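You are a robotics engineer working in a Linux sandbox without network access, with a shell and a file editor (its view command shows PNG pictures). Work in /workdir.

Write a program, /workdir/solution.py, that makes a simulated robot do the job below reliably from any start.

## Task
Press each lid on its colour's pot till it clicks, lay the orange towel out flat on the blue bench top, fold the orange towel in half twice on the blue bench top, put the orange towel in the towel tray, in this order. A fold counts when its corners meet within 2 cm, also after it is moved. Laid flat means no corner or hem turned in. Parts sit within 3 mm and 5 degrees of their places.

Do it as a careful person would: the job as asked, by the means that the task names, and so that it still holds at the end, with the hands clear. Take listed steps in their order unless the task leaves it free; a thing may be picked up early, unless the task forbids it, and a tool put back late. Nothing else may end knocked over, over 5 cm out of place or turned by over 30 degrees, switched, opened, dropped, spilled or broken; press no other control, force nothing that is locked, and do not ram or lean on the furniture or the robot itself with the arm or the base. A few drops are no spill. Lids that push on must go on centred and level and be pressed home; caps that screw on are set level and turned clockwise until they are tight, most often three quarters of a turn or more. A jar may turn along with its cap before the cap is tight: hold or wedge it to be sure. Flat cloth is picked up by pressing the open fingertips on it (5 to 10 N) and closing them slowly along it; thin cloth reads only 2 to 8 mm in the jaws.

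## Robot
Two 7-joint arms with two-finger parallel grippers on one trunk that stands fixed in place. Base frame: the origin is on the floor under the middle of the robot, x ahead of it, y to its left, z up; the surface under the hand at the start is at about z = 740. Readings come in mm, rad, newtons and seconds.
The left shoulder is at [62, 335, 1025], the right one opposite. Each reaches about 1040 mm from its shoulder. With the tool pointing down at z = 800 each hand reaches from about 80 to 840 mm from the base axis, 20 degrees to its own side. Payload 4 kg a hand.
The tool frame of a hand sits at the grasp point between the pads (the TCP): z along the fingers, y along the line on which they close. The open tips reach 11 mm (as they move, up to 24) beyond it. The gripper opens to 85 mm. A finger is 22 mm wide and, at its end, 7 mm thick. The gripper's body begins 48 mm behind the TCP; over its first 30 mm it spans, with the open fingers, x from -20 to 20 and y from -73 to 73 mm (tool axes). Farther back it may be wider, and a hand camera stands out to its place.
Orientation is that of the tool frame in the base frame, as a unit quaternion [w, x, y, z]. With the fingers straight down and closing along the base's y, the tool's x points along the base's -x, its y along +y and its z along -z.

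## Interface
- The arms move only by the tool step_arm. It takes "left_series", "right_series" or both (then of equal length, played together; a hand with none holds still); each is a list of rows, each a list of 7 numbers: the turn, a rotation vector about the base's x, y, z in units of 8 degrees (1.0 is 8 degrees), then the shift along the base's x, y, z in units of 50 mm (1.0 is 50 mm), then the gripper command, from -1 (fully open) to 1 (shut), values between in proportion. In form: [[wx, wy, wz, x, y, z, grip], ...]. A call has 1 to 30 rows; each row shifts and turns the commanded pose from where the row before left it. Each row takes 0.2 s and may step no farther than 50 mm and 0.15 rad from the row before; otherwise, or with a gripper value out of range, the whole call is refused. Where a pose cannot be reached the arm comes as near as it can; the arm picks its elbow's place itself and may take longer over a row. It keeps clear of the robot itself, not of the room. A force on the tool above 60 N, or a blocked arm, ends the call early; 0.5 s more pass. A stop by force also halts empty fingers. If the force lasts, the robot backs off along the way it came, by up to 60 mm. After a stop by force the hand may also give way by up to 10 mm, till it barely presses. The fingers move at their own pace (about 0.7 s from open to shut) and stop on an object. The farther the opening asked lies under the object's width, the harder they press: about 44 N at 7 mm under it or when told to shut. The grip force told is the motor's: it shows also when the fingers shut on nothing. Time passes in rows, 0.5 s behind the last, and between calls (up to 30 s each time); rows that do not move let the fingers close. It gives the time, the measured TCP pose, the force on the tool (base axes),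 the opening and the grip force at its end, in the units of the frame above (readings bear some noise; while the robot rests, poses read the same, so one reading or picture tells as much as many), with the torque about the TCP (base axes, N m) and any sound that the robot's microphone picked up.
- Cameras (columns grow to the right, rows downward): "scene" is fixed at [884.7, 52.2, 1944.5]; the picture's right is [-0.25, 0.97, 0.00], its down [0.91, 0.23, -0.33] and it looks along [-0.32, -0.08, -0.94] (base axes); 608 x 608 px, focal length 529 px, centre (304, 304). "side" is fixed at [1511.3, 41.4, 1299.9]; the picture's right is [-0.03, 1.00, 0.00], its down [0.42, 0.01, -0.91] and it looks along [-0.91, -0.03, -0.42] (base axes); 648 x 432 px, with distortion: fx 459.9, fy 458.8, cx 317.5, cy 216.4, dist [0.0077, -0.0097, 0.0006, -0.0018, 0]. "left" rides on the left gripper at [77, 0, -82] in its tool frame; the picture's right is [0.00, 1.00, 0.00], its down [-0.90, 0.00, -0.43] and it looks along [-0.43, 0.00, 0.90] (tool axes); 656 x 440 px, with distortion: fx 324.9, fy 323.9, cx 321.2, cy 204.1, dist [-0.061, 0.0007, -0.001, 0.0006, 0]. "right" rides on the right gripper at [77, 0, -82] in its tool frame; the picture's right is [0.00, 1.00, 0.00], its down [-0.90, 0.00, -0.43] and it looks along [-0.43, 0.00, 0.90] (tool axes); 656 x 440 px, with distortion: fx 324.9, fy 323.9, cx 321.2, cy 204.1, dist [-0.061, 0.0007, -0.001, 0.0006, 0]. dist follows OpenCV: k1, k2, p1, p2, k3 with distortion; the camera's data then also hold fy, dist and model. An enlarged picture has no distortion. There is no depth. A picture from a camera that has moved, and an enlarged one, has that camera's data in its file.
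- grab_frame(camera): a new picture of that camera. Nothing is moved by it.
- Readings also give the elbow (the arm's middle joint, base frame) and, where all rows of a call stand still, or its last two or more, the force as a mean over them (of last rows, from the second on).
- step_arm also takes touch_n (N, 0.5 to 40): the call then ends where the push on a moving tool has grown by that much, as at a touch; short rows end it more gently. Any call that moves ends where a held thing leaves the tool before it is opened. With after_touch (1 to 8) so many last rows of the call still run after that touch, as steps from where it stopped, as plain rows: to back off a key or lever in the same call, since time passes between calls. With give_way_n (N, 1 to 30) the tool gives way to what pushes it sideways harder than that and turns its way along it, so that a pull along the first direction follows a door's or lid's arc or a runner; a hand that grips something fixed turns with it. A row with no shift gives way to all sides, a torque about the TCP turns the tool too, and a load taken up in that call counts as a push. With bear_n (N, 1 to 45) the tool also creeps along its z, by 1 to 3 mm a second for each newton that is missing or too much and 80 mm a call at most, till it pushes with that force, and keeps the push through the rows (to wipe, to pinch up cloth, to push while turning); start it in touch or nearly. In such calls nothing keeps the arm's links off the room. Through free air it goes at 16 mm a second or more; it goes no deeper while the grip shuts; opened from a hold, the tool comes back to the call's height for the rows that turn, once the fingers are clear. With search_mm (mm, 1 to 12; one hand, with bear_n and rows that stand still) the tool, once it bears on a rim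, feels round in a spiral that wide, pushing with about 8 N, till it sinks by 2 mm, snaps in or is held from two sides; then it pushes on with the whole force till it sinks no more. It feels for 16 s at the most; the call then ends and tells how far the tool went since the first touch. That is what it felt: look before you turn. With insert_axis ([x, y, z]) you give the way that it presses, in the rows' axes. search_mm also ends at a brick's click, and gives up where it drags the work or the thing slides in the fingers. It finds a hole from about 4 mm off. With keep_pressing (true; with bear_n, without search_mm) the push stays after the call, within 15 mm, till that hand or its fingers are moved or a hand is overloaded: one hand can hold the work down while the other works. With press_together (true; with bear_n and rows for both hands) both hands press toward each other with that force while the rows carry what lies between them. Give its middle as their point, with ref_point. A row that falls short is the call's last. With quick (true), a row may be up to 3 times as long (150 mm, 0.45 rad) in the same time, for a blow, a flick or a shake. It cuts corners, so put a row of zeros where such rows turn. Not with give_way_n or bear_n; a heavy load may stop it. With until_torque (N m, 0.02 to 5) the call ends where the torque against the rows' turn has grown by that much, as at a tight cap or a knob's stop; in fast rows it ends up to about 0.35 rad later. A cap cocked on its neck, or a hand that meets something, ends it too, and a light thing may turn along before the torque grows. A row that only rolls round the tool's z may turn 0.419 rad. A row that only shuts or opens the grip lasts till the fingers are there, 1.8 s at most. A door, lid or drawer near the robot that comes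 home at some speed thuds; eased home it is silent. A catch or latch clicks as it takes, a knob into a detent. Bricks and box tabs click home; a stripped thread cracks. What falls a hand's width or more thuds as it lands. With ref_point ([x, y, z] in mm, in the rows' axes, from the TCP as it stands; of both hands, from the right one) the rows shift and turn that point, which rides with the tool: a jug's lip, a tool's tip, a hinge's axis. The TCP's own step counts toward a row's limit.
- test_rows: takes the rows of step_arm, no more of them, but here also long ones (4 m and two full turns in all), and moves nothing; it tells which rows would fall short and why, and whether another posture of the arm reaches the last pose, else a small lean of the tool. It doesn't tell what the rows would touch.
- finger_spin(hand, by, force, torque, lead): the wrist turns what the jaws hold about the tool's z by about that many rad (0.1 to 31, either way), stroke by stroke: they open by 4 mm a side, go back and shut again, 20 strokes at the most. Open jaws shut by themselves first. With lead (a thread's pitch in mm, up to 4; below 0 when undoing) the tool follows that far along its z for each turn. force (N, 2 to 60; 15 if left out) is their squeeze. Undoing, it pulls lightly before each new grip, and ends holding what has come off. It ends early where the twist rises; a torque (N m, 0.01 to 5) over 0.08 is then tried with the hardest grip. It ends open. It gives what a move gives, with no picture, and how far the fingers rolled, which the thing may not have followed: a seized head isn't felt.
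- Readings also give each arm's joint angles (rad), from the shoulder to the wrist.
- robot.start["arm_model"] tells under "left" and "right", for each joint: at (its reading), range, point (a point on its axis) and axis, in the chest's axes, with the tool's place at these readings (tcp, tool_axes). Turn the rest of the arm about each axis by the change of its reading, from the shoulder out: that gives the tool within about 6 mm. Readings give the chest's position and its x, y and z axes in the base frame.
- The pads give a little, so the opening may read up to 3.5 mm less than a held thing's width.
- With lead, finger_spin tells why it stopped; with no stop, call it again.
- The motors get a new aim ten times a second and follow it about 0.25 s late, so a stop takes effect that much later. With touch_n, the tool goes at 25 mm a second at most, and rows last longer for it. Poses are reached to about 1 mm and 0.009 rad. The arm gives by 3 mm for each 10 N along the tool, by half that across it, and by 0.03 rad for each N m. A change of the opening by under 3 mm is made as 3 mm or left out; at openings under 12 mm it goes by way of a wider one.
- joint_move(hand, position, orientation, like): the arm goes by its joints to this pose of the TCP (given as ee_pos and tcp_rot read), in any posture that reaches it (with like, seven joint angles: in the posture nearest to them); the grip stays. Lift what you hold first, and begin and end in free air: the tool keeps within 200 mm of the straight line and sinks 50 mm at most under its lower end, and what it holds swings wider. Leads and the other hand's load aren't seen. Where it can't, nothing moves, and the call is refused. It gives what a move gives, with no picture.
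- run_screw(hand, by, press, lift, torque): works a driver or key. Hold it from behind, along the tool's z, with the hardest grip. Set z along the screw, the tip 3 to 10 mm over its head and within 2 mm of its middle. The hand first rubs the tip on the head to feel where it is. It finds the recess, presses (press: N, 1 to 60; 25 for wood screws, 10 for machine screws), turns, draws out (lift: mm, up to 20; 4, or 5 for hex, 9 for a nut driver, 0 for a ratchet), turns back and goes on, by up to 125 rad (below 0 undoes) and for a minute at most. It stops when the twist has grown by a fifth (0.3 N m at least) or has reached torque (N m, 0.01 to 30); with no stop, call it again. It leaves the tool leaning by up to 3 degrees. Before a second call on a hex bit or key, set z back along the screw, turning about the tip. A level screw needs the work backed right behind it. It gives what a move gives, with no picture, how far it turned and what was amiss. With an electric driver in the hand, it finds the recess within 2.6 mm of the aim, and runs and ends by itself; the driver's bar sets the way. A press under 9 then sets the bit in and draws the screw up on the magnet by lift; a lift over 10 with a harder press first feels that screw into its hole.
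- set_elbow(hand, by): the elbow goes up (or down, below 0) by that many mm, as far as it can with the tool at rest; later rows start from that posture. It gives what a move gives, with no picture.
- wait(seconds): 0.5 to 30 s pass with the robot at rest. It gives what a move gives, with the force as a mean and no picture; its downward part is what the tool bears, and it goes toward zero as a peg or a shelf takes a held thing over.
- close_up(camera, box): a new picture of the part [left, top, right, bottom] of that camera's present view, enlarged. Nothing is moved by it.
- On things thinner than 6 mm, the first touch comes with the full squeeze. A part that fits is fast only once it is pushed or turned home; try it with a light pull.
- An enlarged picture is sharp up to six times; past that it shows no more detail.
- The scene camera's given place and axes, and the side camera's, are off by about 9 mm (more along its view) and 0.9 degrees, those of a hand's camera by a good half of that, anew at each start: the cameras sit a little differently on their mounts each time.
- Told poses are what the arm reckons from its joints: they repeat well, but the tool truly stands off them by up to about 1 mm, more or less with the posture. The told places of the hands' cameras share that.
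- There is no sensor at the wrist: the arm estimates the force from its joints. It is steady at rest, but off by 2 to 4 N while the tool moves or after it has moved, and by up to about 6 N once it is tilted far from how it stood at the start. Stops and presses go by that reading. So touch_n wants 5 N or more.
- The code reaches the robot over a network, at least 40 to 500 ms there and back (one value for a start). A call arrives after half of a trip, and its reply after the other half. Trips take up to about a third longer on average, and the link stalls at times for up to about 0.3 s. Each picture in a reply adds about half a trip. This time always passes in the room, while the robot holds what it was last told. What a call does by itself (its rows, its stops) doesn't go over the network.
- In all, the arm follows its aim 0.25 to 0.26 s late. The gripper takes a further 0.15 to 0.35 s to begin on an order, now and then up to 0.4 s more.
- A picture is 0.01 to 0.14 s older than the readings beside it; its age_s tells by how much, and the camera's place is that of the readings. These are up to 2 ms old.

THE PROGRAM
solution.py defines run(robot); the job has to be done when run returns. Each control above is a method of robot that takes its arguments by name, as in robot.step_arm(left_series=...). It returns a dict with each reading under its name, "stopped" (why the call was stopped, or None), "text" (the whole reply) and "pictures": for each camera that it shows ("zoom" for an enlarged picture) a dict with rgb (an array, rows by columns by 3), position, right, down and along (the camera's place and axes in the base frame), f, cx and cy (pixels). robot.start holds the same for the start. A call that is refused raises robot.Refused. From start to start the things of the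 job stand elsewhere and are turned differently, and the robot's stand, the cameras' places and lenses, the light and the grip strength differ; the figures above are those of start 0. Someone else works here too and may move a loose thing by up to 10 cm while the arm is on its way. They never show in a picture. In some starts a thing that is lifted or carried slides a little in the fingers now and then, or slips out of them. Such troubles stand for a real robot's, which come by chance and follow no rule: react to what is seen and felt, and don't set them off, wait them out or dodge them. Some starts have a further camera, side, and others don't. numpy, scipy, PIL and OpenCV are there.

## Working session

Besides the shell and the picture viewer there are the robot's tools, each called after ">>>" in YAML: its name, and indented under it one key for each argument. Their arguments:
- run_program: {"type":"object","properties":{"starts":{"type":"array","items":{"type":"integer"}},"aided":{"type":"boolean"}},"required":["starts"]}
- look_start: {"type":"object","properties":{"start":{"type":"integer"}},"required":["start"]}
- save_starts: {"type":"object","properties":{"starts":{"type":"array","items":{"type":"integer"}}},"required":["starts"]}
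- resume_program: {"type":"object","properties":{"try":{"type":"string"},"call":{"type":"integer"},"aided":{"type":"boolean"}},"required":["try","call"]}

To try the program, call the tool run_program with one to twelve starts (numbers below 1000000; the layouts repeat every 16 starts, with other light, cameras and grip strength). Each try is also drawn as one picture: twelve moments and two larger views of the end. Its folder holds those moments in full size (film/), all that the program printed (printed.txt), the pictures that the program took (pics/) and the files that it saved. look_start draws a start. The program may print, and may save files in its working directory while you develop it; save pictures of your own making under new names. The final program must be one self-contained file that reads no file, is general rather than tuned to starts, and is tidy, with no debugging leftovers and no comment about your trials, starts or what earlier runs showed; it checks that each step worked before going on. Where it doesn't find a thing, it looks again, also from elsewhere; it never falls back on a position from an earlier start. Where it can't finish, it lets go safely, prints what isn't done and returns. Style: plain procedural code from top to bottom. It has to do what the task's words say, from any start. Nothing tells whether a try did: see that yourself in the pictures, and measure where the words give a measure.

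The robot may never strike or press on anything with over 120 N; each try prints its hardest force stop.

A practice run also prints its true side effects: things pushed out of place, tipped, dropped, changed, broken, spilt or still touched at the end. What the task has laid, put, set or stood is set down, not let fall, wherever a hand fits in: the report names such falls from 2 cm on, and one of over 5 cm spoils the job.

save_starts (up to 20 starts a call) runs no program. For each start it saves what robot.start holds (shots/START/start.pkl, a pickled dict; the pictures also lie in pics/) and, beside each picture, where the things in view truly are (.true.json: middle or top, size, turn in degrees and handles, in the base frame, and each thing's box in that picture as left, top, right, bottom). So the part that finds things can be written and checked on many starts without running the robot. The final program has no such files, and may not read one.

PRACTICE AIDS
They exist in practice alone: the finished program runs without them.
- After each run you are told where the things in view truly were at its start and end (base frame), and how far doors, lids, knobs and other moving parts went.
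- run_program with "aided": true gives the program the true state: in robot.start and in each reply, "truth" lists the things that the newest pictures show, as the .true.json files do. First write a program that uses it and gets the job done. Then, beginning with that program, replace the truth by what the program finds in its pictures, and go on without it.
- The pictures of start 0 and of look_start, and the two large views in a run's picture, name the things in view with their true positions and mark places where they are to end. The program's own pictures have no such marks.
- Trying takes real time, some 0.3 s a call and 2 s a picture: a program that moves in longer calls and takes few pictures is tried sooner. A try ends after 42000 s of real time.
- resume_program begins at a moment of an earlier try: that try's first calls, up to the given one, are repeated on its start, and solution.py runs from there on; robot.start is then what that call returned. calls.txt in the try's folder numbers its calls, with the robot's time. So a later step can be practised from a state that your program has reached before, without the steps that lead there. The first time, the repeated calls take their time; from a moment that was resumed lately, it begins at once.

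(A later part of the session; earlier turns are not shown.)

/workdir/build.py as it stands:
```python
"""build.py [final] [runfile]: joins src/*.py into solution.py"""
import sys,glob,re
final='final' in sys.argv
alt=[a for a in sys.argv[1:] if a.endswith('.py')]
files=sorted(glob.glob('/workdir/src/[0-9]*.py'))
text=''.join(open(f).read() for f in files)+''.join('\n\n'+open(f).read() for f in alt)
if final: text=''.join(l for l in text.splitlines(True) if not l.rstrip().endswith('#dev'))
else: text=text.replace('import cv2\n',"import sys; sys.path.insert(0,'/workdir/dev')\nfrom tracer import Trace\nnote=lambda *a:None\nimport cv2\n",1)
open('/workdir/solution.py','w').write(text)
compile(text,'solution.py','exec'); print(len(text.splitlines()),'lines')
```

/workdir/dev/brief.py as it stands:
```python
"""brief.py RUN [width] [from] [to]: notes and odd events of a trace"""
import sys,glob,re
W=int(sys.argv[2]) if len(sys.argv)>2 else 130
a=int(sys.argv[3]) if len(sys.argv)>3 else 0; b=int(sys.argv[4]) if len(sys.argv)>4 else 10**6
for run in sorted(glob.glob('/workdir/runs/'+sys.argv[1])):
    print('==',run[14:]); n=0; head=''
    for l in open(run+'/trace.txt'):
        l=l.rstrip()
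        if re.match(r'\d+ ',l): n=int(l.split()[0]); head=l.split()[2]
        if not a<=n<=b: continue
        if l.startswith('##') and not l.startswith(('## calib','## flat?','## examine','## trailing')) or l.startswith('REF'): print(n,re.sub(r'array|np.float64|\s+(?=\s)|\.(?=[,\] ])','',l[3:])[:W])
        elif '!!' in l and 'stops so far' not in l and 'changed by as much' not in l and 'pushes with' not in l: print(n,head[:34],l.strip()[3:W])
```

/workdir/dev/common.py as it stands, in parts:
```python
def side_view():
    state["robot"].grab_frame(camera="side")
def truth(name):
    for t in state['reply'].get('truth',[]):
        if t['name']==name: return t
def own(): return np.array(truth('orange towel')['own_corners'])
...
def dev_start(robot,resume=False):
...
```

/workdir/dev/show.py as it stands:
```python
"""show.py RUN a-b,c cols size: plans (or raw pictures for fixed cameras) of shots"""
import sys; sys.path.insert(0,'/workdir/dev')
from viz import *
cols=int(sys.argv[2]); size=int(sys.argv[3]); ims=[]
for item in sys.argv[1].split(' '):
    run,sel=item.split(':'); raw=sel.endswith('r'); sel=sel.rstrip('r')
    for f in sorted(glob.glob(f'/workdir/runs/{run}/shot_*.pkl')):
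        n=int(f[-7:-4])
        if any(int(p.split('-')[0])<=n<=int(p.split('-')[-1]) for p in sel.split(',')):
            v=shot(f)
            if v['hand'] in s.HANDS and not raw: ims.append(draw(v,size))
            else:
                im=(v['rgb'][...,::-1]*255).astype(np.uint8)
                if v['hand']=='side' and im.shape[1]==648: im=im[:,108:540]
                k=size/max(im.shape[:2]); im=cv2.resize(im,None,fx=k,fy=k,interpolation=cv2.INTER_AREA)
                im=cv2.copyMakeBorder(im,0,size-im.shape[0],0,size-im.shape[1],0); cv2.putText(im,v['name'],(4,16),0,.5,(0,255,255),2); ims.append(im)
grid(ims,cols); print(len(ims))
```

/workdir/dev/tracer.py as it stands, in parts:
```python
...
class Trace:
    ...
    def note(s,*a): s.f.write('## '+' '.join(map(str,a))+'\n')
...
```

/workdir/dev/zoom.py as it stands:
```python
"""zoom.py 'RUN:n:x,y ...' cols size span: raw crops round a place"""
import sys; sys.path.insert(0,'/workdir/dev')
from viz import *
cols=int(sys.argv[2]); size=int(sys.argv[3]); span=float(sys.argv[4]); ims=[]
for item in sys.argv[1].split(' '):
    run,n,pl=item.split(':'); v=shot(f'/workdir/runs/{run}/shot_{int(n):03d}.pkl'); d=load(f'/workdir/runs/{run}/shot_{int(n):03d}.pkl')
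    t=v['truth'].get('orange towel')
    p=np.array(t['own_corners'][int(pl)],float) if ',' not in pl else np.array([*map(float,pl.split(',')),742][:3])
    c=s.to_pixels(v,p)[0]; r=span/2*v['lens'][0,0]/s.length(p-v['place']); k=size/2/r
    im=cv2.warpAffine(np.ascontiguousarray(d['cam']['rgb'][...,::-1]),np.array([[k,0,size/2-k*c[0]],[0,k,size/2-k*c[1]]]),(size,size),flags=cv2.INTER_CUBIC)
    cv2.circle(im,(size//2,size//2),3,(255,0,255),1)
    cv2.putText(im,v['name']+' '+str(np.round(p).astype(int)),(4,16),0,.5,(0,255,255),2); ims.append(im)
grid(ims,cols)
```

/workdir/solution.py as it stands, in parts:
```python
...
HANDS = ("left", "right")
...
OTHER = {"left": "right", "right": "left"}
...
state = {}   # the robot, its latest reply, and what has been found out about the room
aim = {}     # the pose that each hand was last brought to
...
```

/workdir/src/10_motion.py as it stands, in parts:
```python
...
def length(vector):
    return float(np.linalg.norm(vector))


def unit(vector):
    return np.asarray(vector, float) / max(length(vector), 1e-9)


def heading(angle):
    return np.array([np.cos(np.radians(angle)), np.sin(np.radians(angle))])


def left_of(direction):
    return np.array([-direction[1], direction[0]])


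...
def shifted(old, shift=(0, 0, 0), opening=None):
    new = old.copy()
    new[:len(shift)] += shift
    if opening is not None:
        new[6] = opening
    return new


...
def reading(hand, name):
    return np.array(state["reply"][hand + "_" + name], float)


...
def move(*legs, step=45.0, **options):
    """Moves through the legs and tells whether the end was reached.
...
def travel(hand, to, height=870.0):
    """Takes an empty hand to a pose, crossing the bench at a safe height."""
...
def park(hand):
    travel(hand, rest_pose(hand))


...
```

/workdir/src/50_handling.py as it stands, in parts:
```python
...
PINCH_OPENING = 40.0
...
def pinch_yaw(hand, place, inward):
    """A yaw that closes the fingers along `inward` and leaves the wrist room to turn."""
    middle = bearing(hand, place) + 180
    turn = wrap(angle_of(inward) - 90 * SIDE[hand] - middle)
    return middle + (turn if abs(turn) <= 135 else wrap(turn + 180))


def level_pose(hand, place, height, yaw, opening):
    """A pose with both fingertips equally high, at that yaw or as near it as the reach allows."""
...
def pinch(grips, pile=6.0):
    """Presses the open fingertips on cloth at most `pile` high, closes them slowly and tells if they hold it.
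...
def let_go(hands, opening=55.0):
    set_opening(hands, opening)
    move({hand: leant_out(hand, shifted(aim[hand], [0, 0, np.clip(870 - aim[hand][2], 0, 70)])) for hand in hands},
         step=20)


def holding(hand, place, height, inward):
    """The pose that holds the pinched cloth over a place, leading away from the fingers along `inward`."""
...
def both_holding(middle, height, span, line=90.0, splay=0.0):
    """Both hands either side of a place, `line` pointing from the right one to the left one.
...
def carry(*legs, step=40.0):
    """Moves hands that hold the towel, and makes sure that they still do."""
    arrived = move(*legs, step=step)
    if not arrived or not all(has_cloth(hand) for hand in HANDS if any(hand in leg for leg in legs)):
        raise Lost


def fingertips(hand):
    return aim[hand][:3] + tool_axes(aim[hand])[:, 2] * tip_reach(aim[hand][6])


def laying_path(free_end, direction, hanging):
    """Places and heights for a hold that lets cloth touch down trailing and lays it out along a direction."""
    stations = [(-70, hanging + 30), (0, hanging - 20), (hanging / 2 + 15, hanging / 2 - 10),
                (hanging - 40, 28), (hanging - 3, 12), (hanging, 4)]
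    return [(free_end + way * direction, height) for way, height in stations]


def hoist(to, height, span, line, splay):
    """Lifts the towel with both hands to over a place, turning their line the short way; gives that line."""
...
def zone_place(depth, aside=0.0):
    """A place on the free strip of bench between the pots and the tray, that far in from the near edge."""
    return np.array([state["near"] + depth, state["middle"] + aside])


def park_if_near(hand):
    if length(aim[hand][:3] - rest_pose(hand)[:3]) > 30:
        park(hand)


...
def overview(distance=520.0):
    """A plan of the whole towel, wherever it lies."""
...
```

View /workdir/v/a.png

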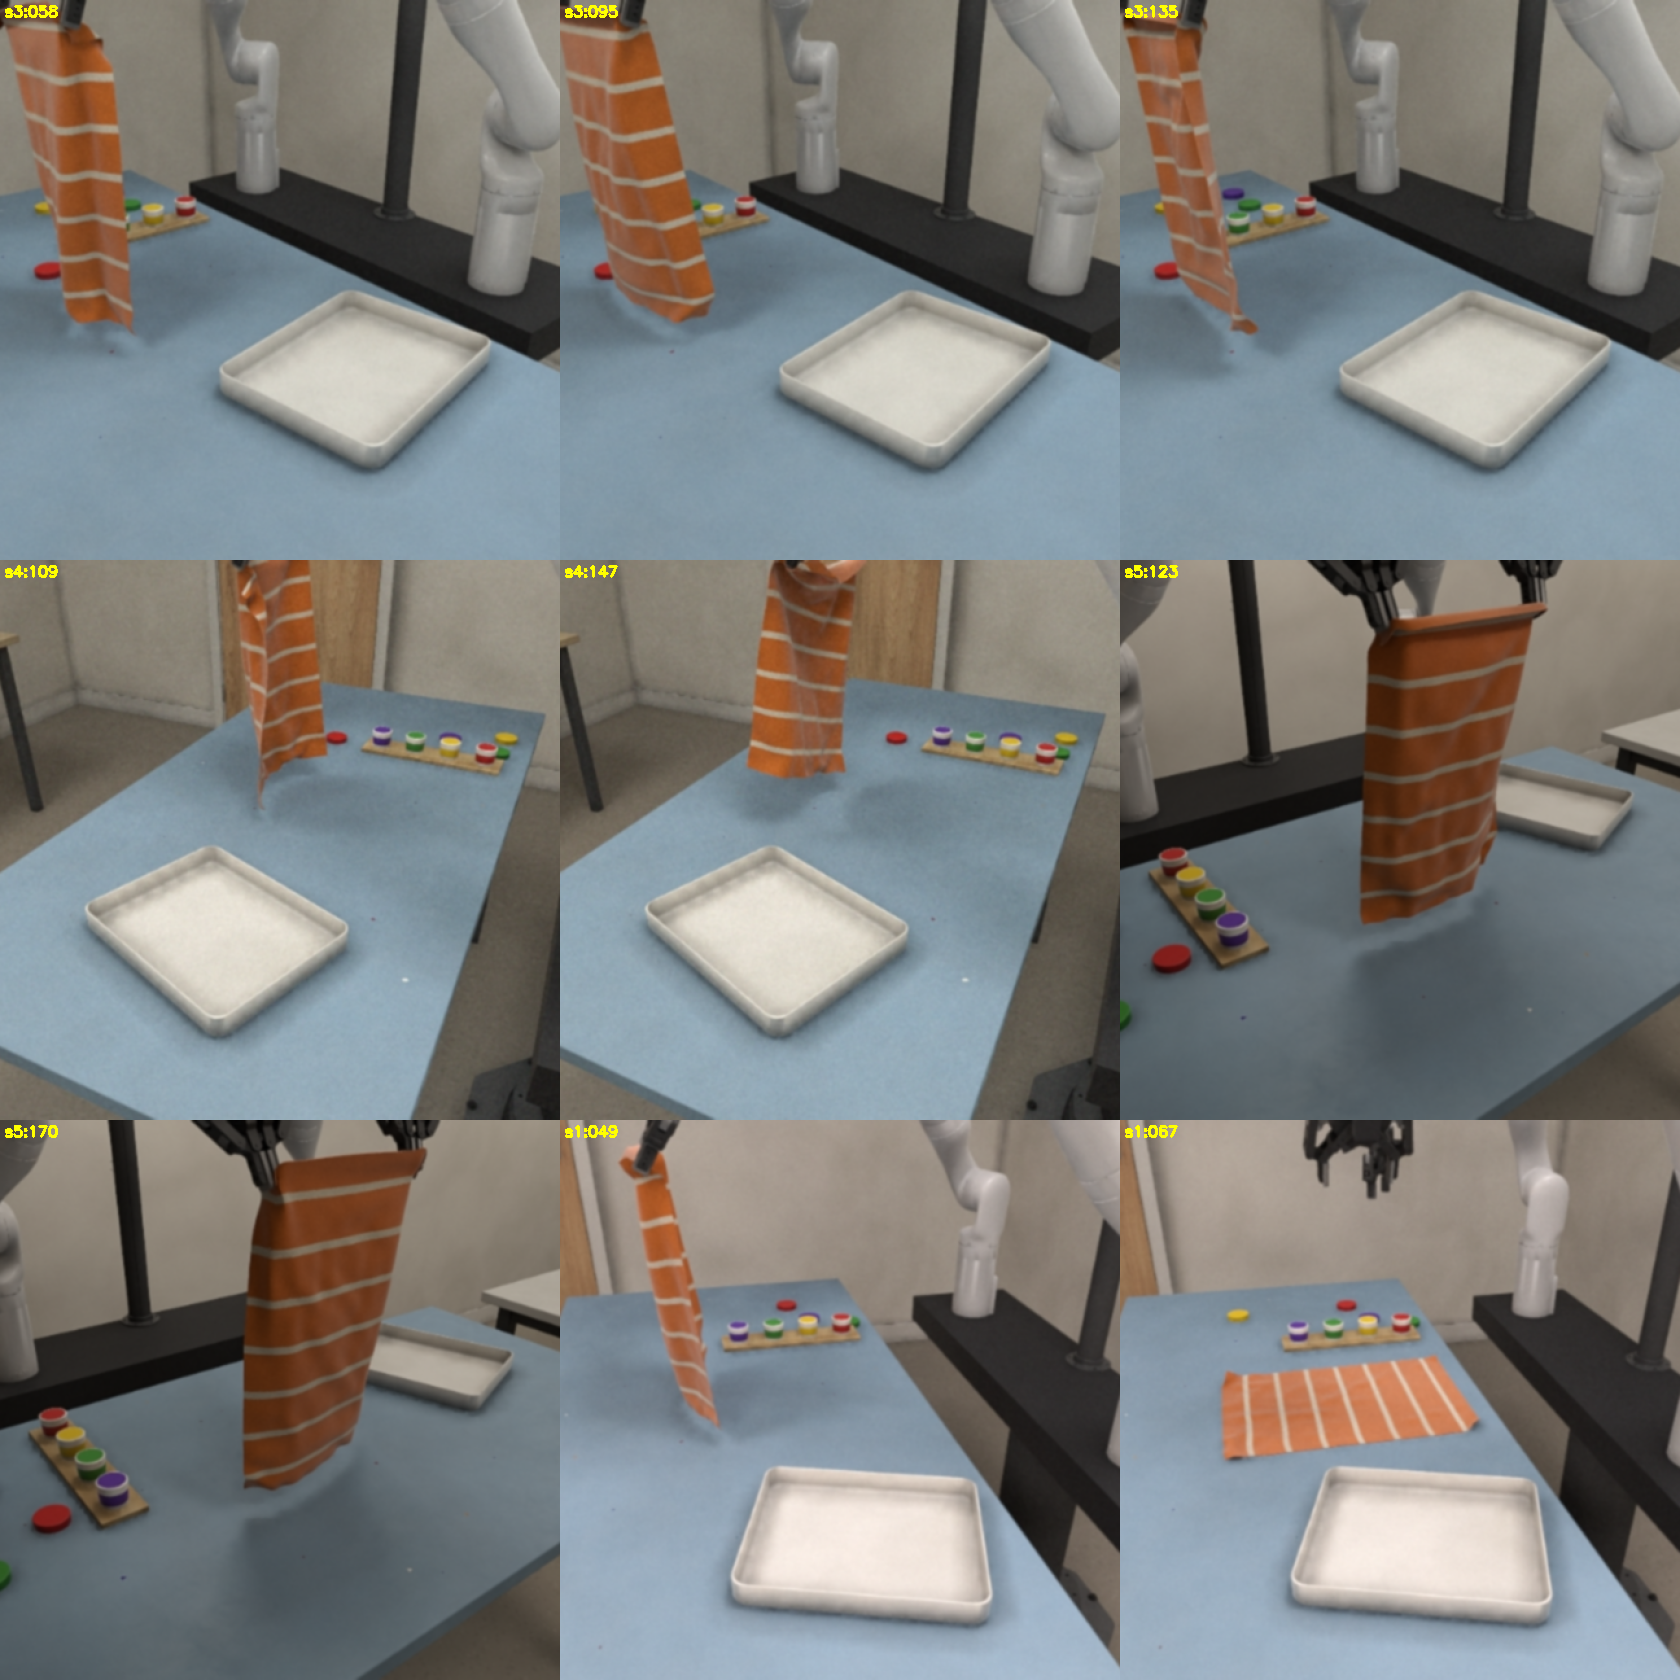

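```bash
cd /workdir && grep -o "t=[0-9.]* real=[0-9]*" runs/012_start*/trace.txt | awk -F: '{a[$1]=$2} END{for(k in a) print k,a[k]}' | sort; nproc; ls -l --time-style=full-iso runs/012_start*/shot_00[58].pkl runs/012_start*/film.png | awk '{print $7,$9}' | cut -c1-8,19- | sort | grep -v 008.pkl; python3 dev/zoom.py '012_start1:66:1 012_start1:66:3 012_start1:66:2 012_start0:179:3 012_start0:183:0 012_start3:142:3 012_start4:154:1 012_start4:129:3 012_start8:149:1 012_start8:162:3 012_start5:143:2 012_start2:50:2' 4 400 150
```

```text
runs/012_start0/trace.txt t=477.0 real=5580
runs/012_start1/trace.txt t=196.7 real=2472
runs/012_start2/trace.txt t=327.7 real=3567
runs/012_start3/trace.txt t=368.2 real=4523
runs/012_start4/trace.txt t=387.9 real=4613
runs/012_start5/trace.txt t=433.8 real=5265
runs/012_start6/trace.txt t=534.5 real=5932
runs/012_start8/trace.txt t=474.7 real=5722
2
00:00:00 runs/012_start0/film.png
00:00:00 runs/012_start1/film.png
00:00:00 runs/012_start2/film.png
00:00:00 runs/012_start3/film.png
00:00:00 runs/012_start4/film.png
00:00:00 runs/012_start5/film.png
00:00:00 runs/012_start6/film.png
00:00:00 runs/012_start8/film.png
14:32:14 runs/012_start2/shot_005.pkl
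14:32:14 runs/012_start4/shot_005.pkl
14:32:15 runs/012_start3/shot_005.pkl
14:32:15 runs/012_start5/shot_005.pkl
14:32:19 runs/012_start0/shot_005.pkl
14:32:21 runs/012_start8/shot_005.pkl
14:33:30 runs/012_start1/shot_005.pkl
14:33:33 runs/012_start6/shot_005.pkl
```

View /workdir/v/a.png

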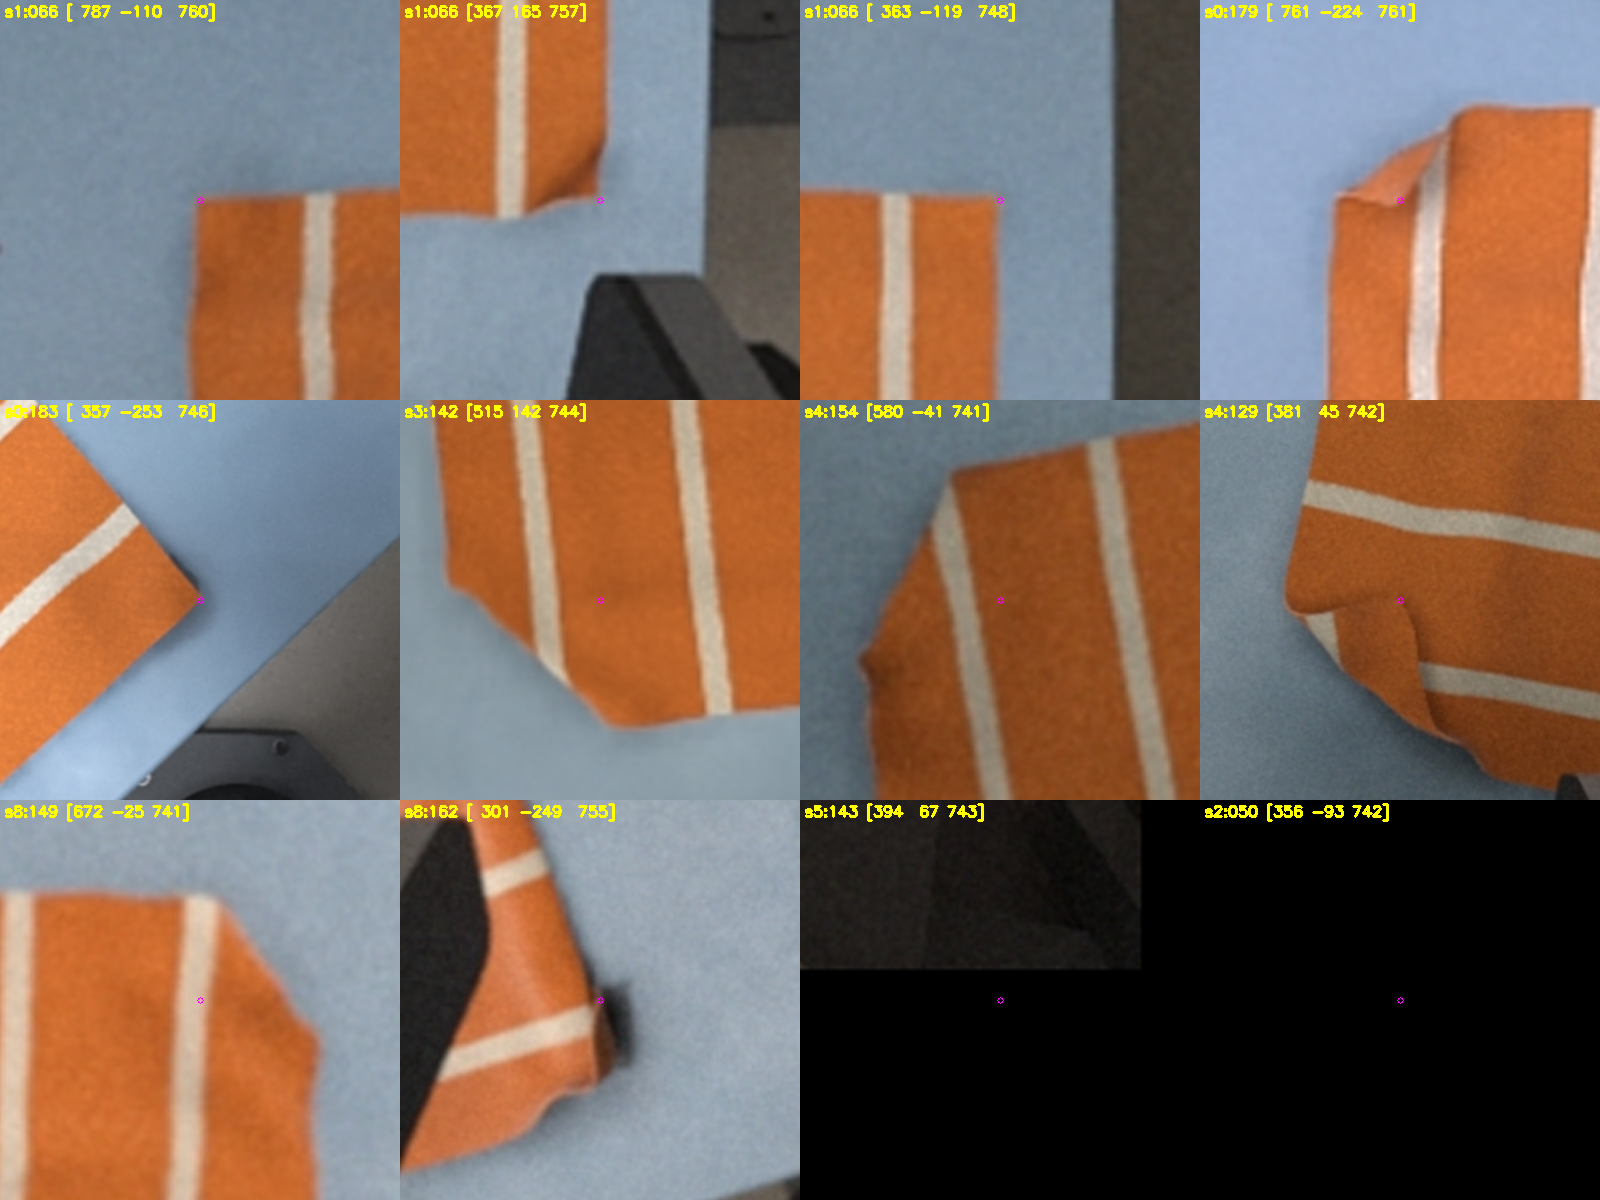

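```bash
cd /workdir && head -12 runs/012_start1/calls.txt && grep -n "^6[5-8]" runs/012_start1/calls.txt | cut -c1-200; cat > dev/exp4.py <<'E'
def run(robot):
    import os,time
    print(os.getcwd(), time.strftime('%X'), robot.start.keys())
    r=robot.wait(seconds=3)
    print(time.strftime('%X'), r['time'])
E
python3 build.py dev/common.py dev/exp4.py
```

```text
1 8.6 s joint_move
2 16.0 s joint_move
3 20.4 s step_arm
4 21.3 s step_arm
5 21.4 s grab_frame
6 26.9 s step_arm
7 27.7 s step_arm
8 27.8 s grab_frame
9 29.6 s step_arm
10 30.7 s step_arm
11 32.3 s step_arm
12 41.7 s step_arm
65:65 168.6 s step_arm
66:66 168.7 s grab_frame
67:67 169.1 s grab_frame
68:68 173.2 s step_arm
1094 lines
```

>>> resume_program:
  try: "012_start1"
  call: 2
  aided: true

```text
start 1: the program ran to its end; ended at 20 s after 1 calls; force stops 0; side effects: none; picture: runs/013_start1/film.png
truly, at the start (base frame, mm): red pot lid middle [498.0, -451.0, 746.0], turned -143.0 degrees; yellow pot lid middle [761.0, -437.0, 746.0], turned 164.0 degrees; green pot lid middle [372.0, -310.0, 746.0], turned 126.0 degrees; purple pot lid middle [460.0, -354.0, 746.0], turned -104.0 degrees; orange towel middle [543.0, 25.0, 758.0], its own corners [[528.0, -24.0, 741.0], [603.0, -65.0, 762.0], [643.0, 60.0, 741.0], [446.0, 154.0, 741.0]], 26% lying open; blue bench top top [680.0, 50.0, 740.0], turned -90.0 degrees; tray top [537.0, 434.0, 744.0], turned -109.0 degrees; towel tray middle [537.0, 434.0, 757.0], turned -109.0 degrees
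truly, at the end (base frame, mm): red pot lid middle [498.0, -451.0, 746.0], turned -143.0 degrees; yellow pot lid middle [761.0, -437.0, 746.0], turned 164.0 degrees; green pot lid middle [372.0, -310.0, 746.0], turned 126.0 degrees; purple pot lid middle [460.0, -354.0, 746.0], turned -104.0 degrees; orange towel middle [543.0, 25.0, 758.0], its own corners [[528.0, -24.0, 741.0], [603.0, -65.0, 762.0], [643.0, 60.0, 741.0], [446.0, 154.0, 741.0]], 26% lying open; blue bench top top [680.0, 50.0, 740.0], turned -90.0 degrees; tray top [537.0, 434.0, 744.0], turned -109.0 degrees; towel tray middle [537.0, 434.0, 757.0], turned -109.0 degrees
/workdir/runs/013_start1 16:16:45 dict_keys(['stopped', 'text', 'time', 'left_ee_pos', 'left_tcp_rot', 'left_ft_force', 'left_torque', 'left_gripper_width', 'left_grasp_force', 'left_joint angles', 'left_elbow', 'right_ee_pos', 'right_tcp_rot', 'right_ft_force', 'right_torque', 'right_gripper_width', 'right_grasp_force', 'right_joint angles', 'right_elbow', 'chest position', 'chest axes', 'truth', 'pictures', 'arm_model'])
16:16:52 19.6
```

>>> resume_program:
  try: "012_start3"
  call: 2
  aided: true

```text
start 3: the program ran to its end; ended at 19 s after 1 calls; force stops 0; side effects: none; picture: runs/014_start3/film.png
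truly, at the start (base frame, mm): red pot lid middle [631.0, -178.0, 746.0], turned 45.0 degrees; yellow pot lid middle [507.0, -486.0, 746.0], turned -10.0 degrees; green pot lid middle [360.0, -393.0, 746.0], turned 75.0 degrees; purple pot lid middle [351.0, -485.0, 746.0], turned -122.0 degrees; orange towel middle [548.0, 20.0, 758.0], its own corners [[542.0, 2.0, 741.0], [555.0, -84.0, 748.0], [647.0, -23.0, 767.0], [589.0, 148.0, 741.0]], 25% lying open; blue bench top top [580.0, 50.0, 740.0], turned -90.0 degrees; tray top [439.0, 381.0, 744.0], turned -79.0 degrees; towel tray middle [439.0, 381.0, 757.0], turned -79.0 degrees
truly, at the end (base frame, mm): red pot lid middle [631.0, -178.0, 746.0], turned 45.0 degrees; yellow pot lid middle [507.0, -486.0, 746.0], turned -10.0 degrees; green pot lid middle [360.0, -393.0, 746.0], turned 75.0 degrees; purple pot lid middle [351.0, -485.0, 746.0], turned -122.0 degrees; orange towel middle [548.0, 20.0, 758.0], its own corners [[542.0, 2.0, 741.0], [555.0, -84.0, 748.0], [647.0, -23.0, 767.0], [589.0, 148.0, 741.0]], 25% lying open; blue bench top top [580.0, 50.0, 740.0], turned -90.0 degrees; tray top [439.0, 381.0, 744.0], turned -79.0 degrees; towel tray middle [439.0, 381.0, 757.0], turned -79.0 degrees
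/workdir/runs/014_start3 16:18:22 dict_keys(['stopped', 'text', 'time', 'left_ee_pos', 'left_tcp_rot', 'left_ft_force', 'left_torque', 'left_gripper_width', 'left_grasp_force', 'left_joint angles', 'left_elbow', 'right_ee_pos', 'right_tcp_rot', 'right_ft_force', 'right_torque', 'right_gripper_width', 'right_grasp_force', 'right_joint angles', 'right_elbow', 'chest position', 'chest axes', 'truth', 'pictures', 'arm_model'])
16:18:33 19.1
```

```bash
cd /workdir; ls runs | tail -3; cat runs/01[34]*/printed.txt | cut -c1-200
```

```text
012_start8
013_start1
014_start3
/workdir/runs/013_start1 16:16:45 dict_keys(['stopped', 'text', 'time', 'left_ee_pos', 'left_tcp_rot', 'left_ft_force', 'left_torque', 'left_gripper_width', 'left_grasp_force', 'left_joint angles', 'l
16:16:52 19.6
/workdir/runs/014_start3 16:18:22 dict_keys(['stopped', 'text', 'time', 'left_ee_pos', 'left_tcp_rot', 'left_ft_force', 'left_torque', 'left_gripper_width', 'left_grasp_force', 'left_joint angles', 'l
16:18:33 19.1
```

```bash
cd /workdir && cat >> dev/common.py <<'E'
def tr(tag):
    t=truth('orange towel'); note('TR',tag,np.round(own()).astype(int).tolist(),'top',t['top_z'],'open',t['lies_open'])
def report(tag):
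    o=own(); t=truth('orange towel'); d=lambda i,j:round(length(o[i]-o[j]))
    note('REPORT',tag,'hems',d(0,1),d(3,2),'sides',d(0,3),d(1,2),'diag',d(0,2),d(1,3),'top',t['top_z'],'open',t['lies_open'],np.round(o).astype(int).tolist())
def tipat(hand,place,h,way,opening=0):
    return level_pose(hand,np.array(place,float),h,pinch_yaw(hand,place,way),opening)
def plough(hand,a,b,h,step=10,**kw):
    a=np.array(a,float); b=np.array(b,float); way=unit(b-a)
    travel(hand,tipat(hand,a,30,way),height=830); move({hand:tipat(hand,a,h,way)},step=10)
    note('down',reading(hand,'ft_force'))
    move({hand:tipat(hand,b,h,way)},step=step,**kw); note('end',reading(hand,'ft_force')); tr('ploughed')
    move({hand:shifted(aim[hand],[0,0,40])},step=20)
E
cat > dev/exp4.py <<'E'
def run(robot):
    dev_start(robot,True); tr('start')
    park('left')
    o=own()[:,:2]; c=o.mean(0)
    w=unit([1,-1]); plough('right',o[1]-70*w,o[1]+20*w,3); tr('after 1')
    move({'right':tipat('right',o[1]-12*w,12,w)},step=20); move({'right':tipat('right',o[1]-12*w,-2,w)},step=5,touch_n=6); tr('pressed'); note(aim['right'],reading('right','ft_force'))
    state['reply']=state['robot'].wait(seconds=4)
    move({'right':shifted(aim['right'],[0,0,40])},step=20); tr('after press')
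    w=unit([-1,-1]); plough('right',o[2]-70*w,o[2]+15*w,2); tr('after 2')
    park('right')
    w=unit([-1,1]); plough('left',o[3]-70*w,o[3]+15*w,2); tr('after 3')
    state['reply']=state['robot'].wait(seconds=4); tr('later')
    side_view()
E
python3 build.py dev/common.py dev/exp4.py
```

```text
1115 lines
```

>>> resume_program:
  try: "012_start1"
  call: 67
  aided: true

```text
start 1: the program ran to its end; ended at 220 s after 20 calls; force stops 0; side effects: none; picture: runs/015_start1/film.png
truly, at the start (base frame, mm): red pot lid middle [498.0, -451.0, 746.0], turned -143.0 degrees; yellow pot lid middle [761.0, -437.0, 746.0], turned 164.0 degrees; green pot lid middle [372.0, -310.0, 746.0], turned 126.0 degrees; purple pot lid middle [460.0, -354.0, 746.0], turned -104.0 degrees; orange towel middle [543.0, 25.0, 758.0], its own corners [[528.0, -24.0, 741.0], [603.0, -65.0, 762.0], [643.0, 60.0, 741.0], [446.0, 154.0, 741.0]], 26% lying open; blue bench top top [680.0, 50.0, 740.0], turned -90.0 degrees; tray top [537.0, 434.0, 744.0], turned -109.0 degrees; towel tray middle [537.0, 434.0, 757.0], turned -109.0 degrees
truly, at the end (base frame, mm): red pot lid middle [498.0, -451.0, 746.0], turned -143.0 degrees; yellow pot lid middle [761.0, -437.0, 746.0], turned 164.0 degrees; green pot lid middle [372.0, -310.0, 746.0], turned 126.0 degrees; purple pot lid middle [460.0, -354.0, 746.0], turned -104.0 degrees; orange towel middle [563.0, 13.0, 741.0], its own corners [[775.0, 161.0, 741.0], [780.0, -127.0, 750.0], [348.0, -138.0, 746.0], [347.0, 154.0, 753.0]], 100% lying open; blue bench top top [680.0, 50.0, 740.0], turned -90.0 degrees; tray top [537.0, 434.0, 744.0], turned -109.0 degrees; towel tray middle [537.0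, 434.0, 757.0], turned -109.0 degrees
```

```bash
cd /workdir; python3 dev/brief.py '015_*' 170
```

```text
== 015_start1
0 TR start [[790, 174, 741], [787, -110, 760], [363, -119, 748], [367, 165, 757]] top 760.0 open 1.0
3 down [ 0 0.8 -0.5]
4 end [-0.5 1.4 1 ]
4 TR ploughed [[800, 166, 741], [805, -124, 742], [372, -125, 748], [380, 159, 757]] top 757.0 open 1.0
5 TR after 1 [[800, 166, 741], [804, -124, 751], [372, -125, 748], [380, 159, 757]] top 757.0 open 1.0
7 TR pressed [[800, 167, 741], [804, -122, 754], [372, -125, 748], [380, 159, 757]] top 757.0 open 1.0
7 [ 775.9 -104.4 767.6 7.14069215 7.05700541
9 TR after press [[800, 166, 741], [804, -123, 751], [372, -125, 748], [380, 159, 757]] top 757.0 open 1.0
11 down [-0.4 1.4 1.2]
12 end [-1.8 1.8 -0.3]
12 TR ploughed [[779, 158, 741], [788, -130, 750], [354, -147, 741], [358, 142, 757]] top 757.0 open 1.0
13 TR after 2 [[779, 158, 741], [788, -130, 750], [355, -146, 746], [358, 142, 757]] top 757.0 open 1.0
16 down [-0.8 -0.6 2 ]
17 end [ 1.3 -1 -0.3]
17 TR ploughed [[775, 161, 741], [780, -127, 750], [348, -138, 746], [347, 154, 753]] top 753.0 open 1.0
18 TR after 3 [[775, 161, 741], [780, -127, 750], [348, -138, 746], [347, 154, 753]] top 753.0 open 1.0
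19 TR later [[775, 161, 741], [780, -127, 750], [348, -138, 746], [347, 154, 753]] top 753.0 open 1.0
```

```bash
cd /workdir && grep -o "t=[0-9.]* real=[0-9]*" runs/015_start1/trace.txt | sed -n '1p;$p'; sed -n '/^68 /,$p' runs/012_start1/trace.txt | cut -c1-170 | grep -v "^##" | tail -24; cat > dev/exp4.py <<'E'
def fold_single(hand,centre,across,depth,direction,final_centre):
    park_if_near(OTHER[hand])
    if not any(pinch({hand:(centre,across)},14) for _ in range(3)): raise Lost
    tr('pinched'); hanging=depth-PINCH_OPENING/2
    path=laying_path(final_centre-direction*depth/2,direction,hanging)
    carry({hand:holding(hand,centre,hanging+40,across)},{'rows':2},step=20); tr('hanging'); side_view()
    carry({hand:holding(hand,path[0][0],hanging+35,direction)},{'rows':3},step=25)
    side_view()
    carry(*[{hand:holding(hand,p,h+3,direction)} for p,h in path],step=22); tr('laid')
    let_go([hand],22)
def box(plan):
    (cx,cy),(a,b),ang=cv2.minAreaRect(plan['outline'].astype(np.float32))
    if a<b: a,b,ang=b,a,ang+90
    note('box',round(cx),round(cy),round(a),round(b),round(ang))
    return np.array([cx,cy]),heading(ang),heading(ang+90)
def run(robot):
    dev_start(robot,True); tr('start')
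    o=own()[:,:2]; far=(o[0]+o[1])/2; near=(o[2]+o[3])/2; al=unit(far-near); c=o.mean(0)
    grips={'left':(near+18*al,left_of(al)),'right':(far-18*al,left_of(al))}
    if not any(pinch(grips,10) for _ in range(3)): return
    span=length(fingertips('left')-fingertips('right'))-4; hanging=127; line=135; d=heading(line-90)
    mid=zone_place(245); path=laying_path(mid-d*73,d,hanging)
    hoist(mid-d*100,hanging+45,span,line,90); tr('hanging')
    carry(both_holding(*path[0],span,line,90),{'rows':3},step=20); side_view()
    carry(*[both_holding(p,h,span,line,90) for p,h in path[1:]],step=20); tr('laid')
    let_go(HANDS,22); report('fold1'); side_view()
    centre,lo,sh=box(overview()); lo*=np.sign(lo[0])
    try: fold_single('left',centre,lo,213,heading(0),zone_place(200))
    except Lost: note('LOST')
    report('fold2'); side_view(); box(overview())
E
python3 build.py dev/common.py dev/exp4.py
```

```text
t=173.6 real=10
t=220.1 real=219
     l [382.5, 22.8, 776.3] F=[0.1, 0.0, 1.5] w=40.0 g=0.1 q=[0.6, 0.7, -0.2, 1.8, 0.2, 0.6, -1.0]
     r [765.4, 27.6, 777.6] F=[-1.4, -0.1, 0.4] w=40.3 g=0.1 q=[0.6, 1.3, 0.4, 0.6, -0.3, 1.1, -0.4]
71 step pinch<fold_pair left_=4 right=4 touch=6 t=180.9 real=2298
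     l [384.0, 22.7, 764.1] F=[0.0, -1.1, 2.3] w=40.0 g=0.4 q=[0.6, 0.7, -0.2, 1.8, 0.2, 0.6, -1.0]
     r [767.1, 29.6, 766.3] F=[-1.1, 1.4, 0.3] w=40.3 g=0.2 q=[0.6, 1.3, 0.4, 0.5, -0.3, 1.1, -0.4]
     !! stopped in row 4 (left hand): the force on the tool changed by as much as was asked; the commanded pose now lies on the row's line, as far along as the tool got
     towel [[790, 175, 741], [787, -110, 760], [363, -119, 748], [367, 165, 757]] open=1.0 top=760.0
72 step pinch<fold_pair left_=12 right=12 bear_=9 t=190.1 real=2396
     l [385.2, 22.5, 765.6] F=[1.4, 1.6, 7.8] w=2.9 g=5.7 q=[0.6, 0.7, -0.2, 1.8, 0.2, 0.6, -1.0]
     r [770.8, 29.7, 767.6] F=[-2.0, -0.3, 8.9] w=3.6 g=11.4 q=[0.6, 1.3, 0.4, 0.5, -0.3, 1.0, -0.4]
     towel [[793, 160, 741], [791, -91, 760], [367, -105, 748], [368, 146, 757]] open=0.9 top=760.0
73 step carry<hoist<fold_pair left_=3 right=3 t=191.6 real=2415
     l [384.0, 22.5, 786.5] F=[-0.8, -1.0, 0.6] w=2.9 g=5.1 q=[0.6, 0.7, -0.2, 1.8, 0.2, 0.6, -1.0]
     r [768.3, 29.1, 783.7] F=[-0.3, 1.7, -1.1] w=2.3 g=7.1 q=[0.6, 1.2, 0.4, 0.6, -0.3, 1.0, -0.4]
     towel [[790, 158, 741], [789, -91, 760], [366, -104, 748], [368, 142, 757]] open=0.87 top=777.0
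74 step carry<hoist<fold_pair left_=8 right=8 t=193.9 real=2442
     l [384.7, 26.1, 935.6] F=[-0.9, -0.6, -1.9] w=2.9 g=5.4 q=[0.6, 0.4, -0.3, 1.7, 0.1, 1.0, -0.9]
     r [764.6, 22.3, 938.7] F=[-1.8, 0.9, 0.9] w=2.3 g=7.0 q=[0.5, 1.1, 0.3, 0.5, -0.3, 1.2, -0.4]
     towel [[793, 39, 783], [785, 11, 788], [368, 10, 781], [365, 41, 785]] open=0.11 top=928.0
75 step carry<fold_pair<folds left_=11 right=11 t=196.7 real=2472
     l [382.5, -77.0, 925.3] F=[0.0, 0.1, 1.5] w=2.9 g=5.2 q=[0.5, 0.7, -0.6, 1.4, 0.4, 1.2, -1.2]
     r [764.3, -83.3, 925.9] F=[-0.6, 1.4, 1.5] w=2.3 g=7.6 q=[0.4, 1.0, 0.3, 0.6, -0.3, 1.3, -0.2]
     !! left hand out of reach, approached as far as the arm can: row 6 (row 6: the arm would meet the other arm; short by 6.0 mm and 0.0 rad)
     towel [[788, -74, 770], [782, -107, 779], [363, -88, 770], [365, -59, 776]] open=0.11 top=916.0
1132 lines
```

>>> resume_program:
  try: "012_start1"
  call: 67
  aided: true

```text
start 1: the program crashed; ended at 201 s after 9 calls; force stops 0; side effects: cu towel is still touched; picture: runs/016_start1/film.png
truly, at the start (base frame, mm): red pot lid middle [498.0, -451.0, 746.0], turned -143.0 degrees; yellow pot lid middle [761.0, -437.0, 746.0], turned 164.0 degrees; green pot lid middle [372.0, -310.0, 746.0], turned 126.0 degrees; purple pot lid middle [460.0, -354.0, 746.0], turned -104.0 degrees; orange towel middle [543.0, 25.0, 758.0], its own corners [[528.0, -24.0, 741.0], [603.0, -65.0, 762.0], [643.0, 60.0, 741.0], [446.0, 154.0, 741.0]], 26% lying open; blue bench top top [680.0, 50.0, 740.0], turned -90.0 degrees; tray top [537.0, 434.0, 744.0], turned -109.0 degrees; towel tray middle [537.0, 434.0, 757.0], turned -109.0 degrees
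truly, at the end (base frame, mm): red pot lid middle [498.0, -451.0, 746.0], turned -143.0 degrees; yellow pot lid middle [761.0, -437.0, 746.0], turned 164.0 degrees; green pot lid middle [372.0, -310.0, 746.0], turned 126.0 degrees; purple pot lid middle [460.0, -354.0, 746.0], turned -104.0 degrees; orange towel middle [492.0, -99.0, 843.0], its own corners [[643.0, -231.0, 771.0], [608.0, -261.0, 779.0], [363.0, -59.0, 829.0], [358.0, 64.0, 800.0]], 12% lying open; blue bench top top [680.0, 50.0, 740.0], turned -90.0 degrees; tray top [537.0, 434.0, 744.0], turned -109.0 degrees
Traceback (most recent call last):
  File "solution.py", line 1126, in run
    carry(both_holding(*path[0],span,line,90),{'rows':3},step=20); side_view()
    ~~~~~^^^^^^^^^^^^^^^^^^^^^^^^^^^^^^^^^^^^^^^^^^^^^^^^^^^^^^^^
  File "solution.py", line 822, in carry
    raise Lost
<run_path>.Lost
```

```bash
cd /workdir; python3 dev/brief.py '016_*' 190; python3 dev/show.py '016_start1:1-99' 4 450
```

```text
== 016_start1
0 TR start [[790, 174, 741], [787, -110, 760], [363, -119, 748], [367, 165, 757]] top 760.0 open 1.0
5 pinched left [383 23] w 2.9 g 8.2 lean 0
5 pinched right [771 32] w 2.9 g 5.1 lean 18
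8 TR hanging [[627, -206, 788], [614, -212, 795], [341, 23, 835], [383, 117, 815]] top 932.0 open 0.13
9 carry stopped in row 5 (left hand): the arm was blocked; the commanded pose is now the measured oneTraceback (most recent call last):
  File "/workdir/dev/show.py", line 17, in <module>
    grid(ims,cols); print(len(ims))
    ~~~~^^^^^^^^^^
  File "/workdir/dev/viz.py", line 36, in grid
    cv2.imwrite(out,np.vstack([np.hstack(ims[i:i+cols]) for i in range(0,len(ims),cols)]))
                    ~~~~~~~~~^^^^^^^^^^^^^^^^^^^^^^^^^^^^^^^^^^^^^^^^^^^^^^^^^^^^^^^^^^^^
    return _nx.concatenate(arrs, 0, dtype=dtype, casting=casting)
           ~~~~~~~~~~~~~~~^^^^^^^^^^^^^^^^^^^^^^^^^^^^^^^^^^^^^^^
ValueError: need at least one array to concatenate
```

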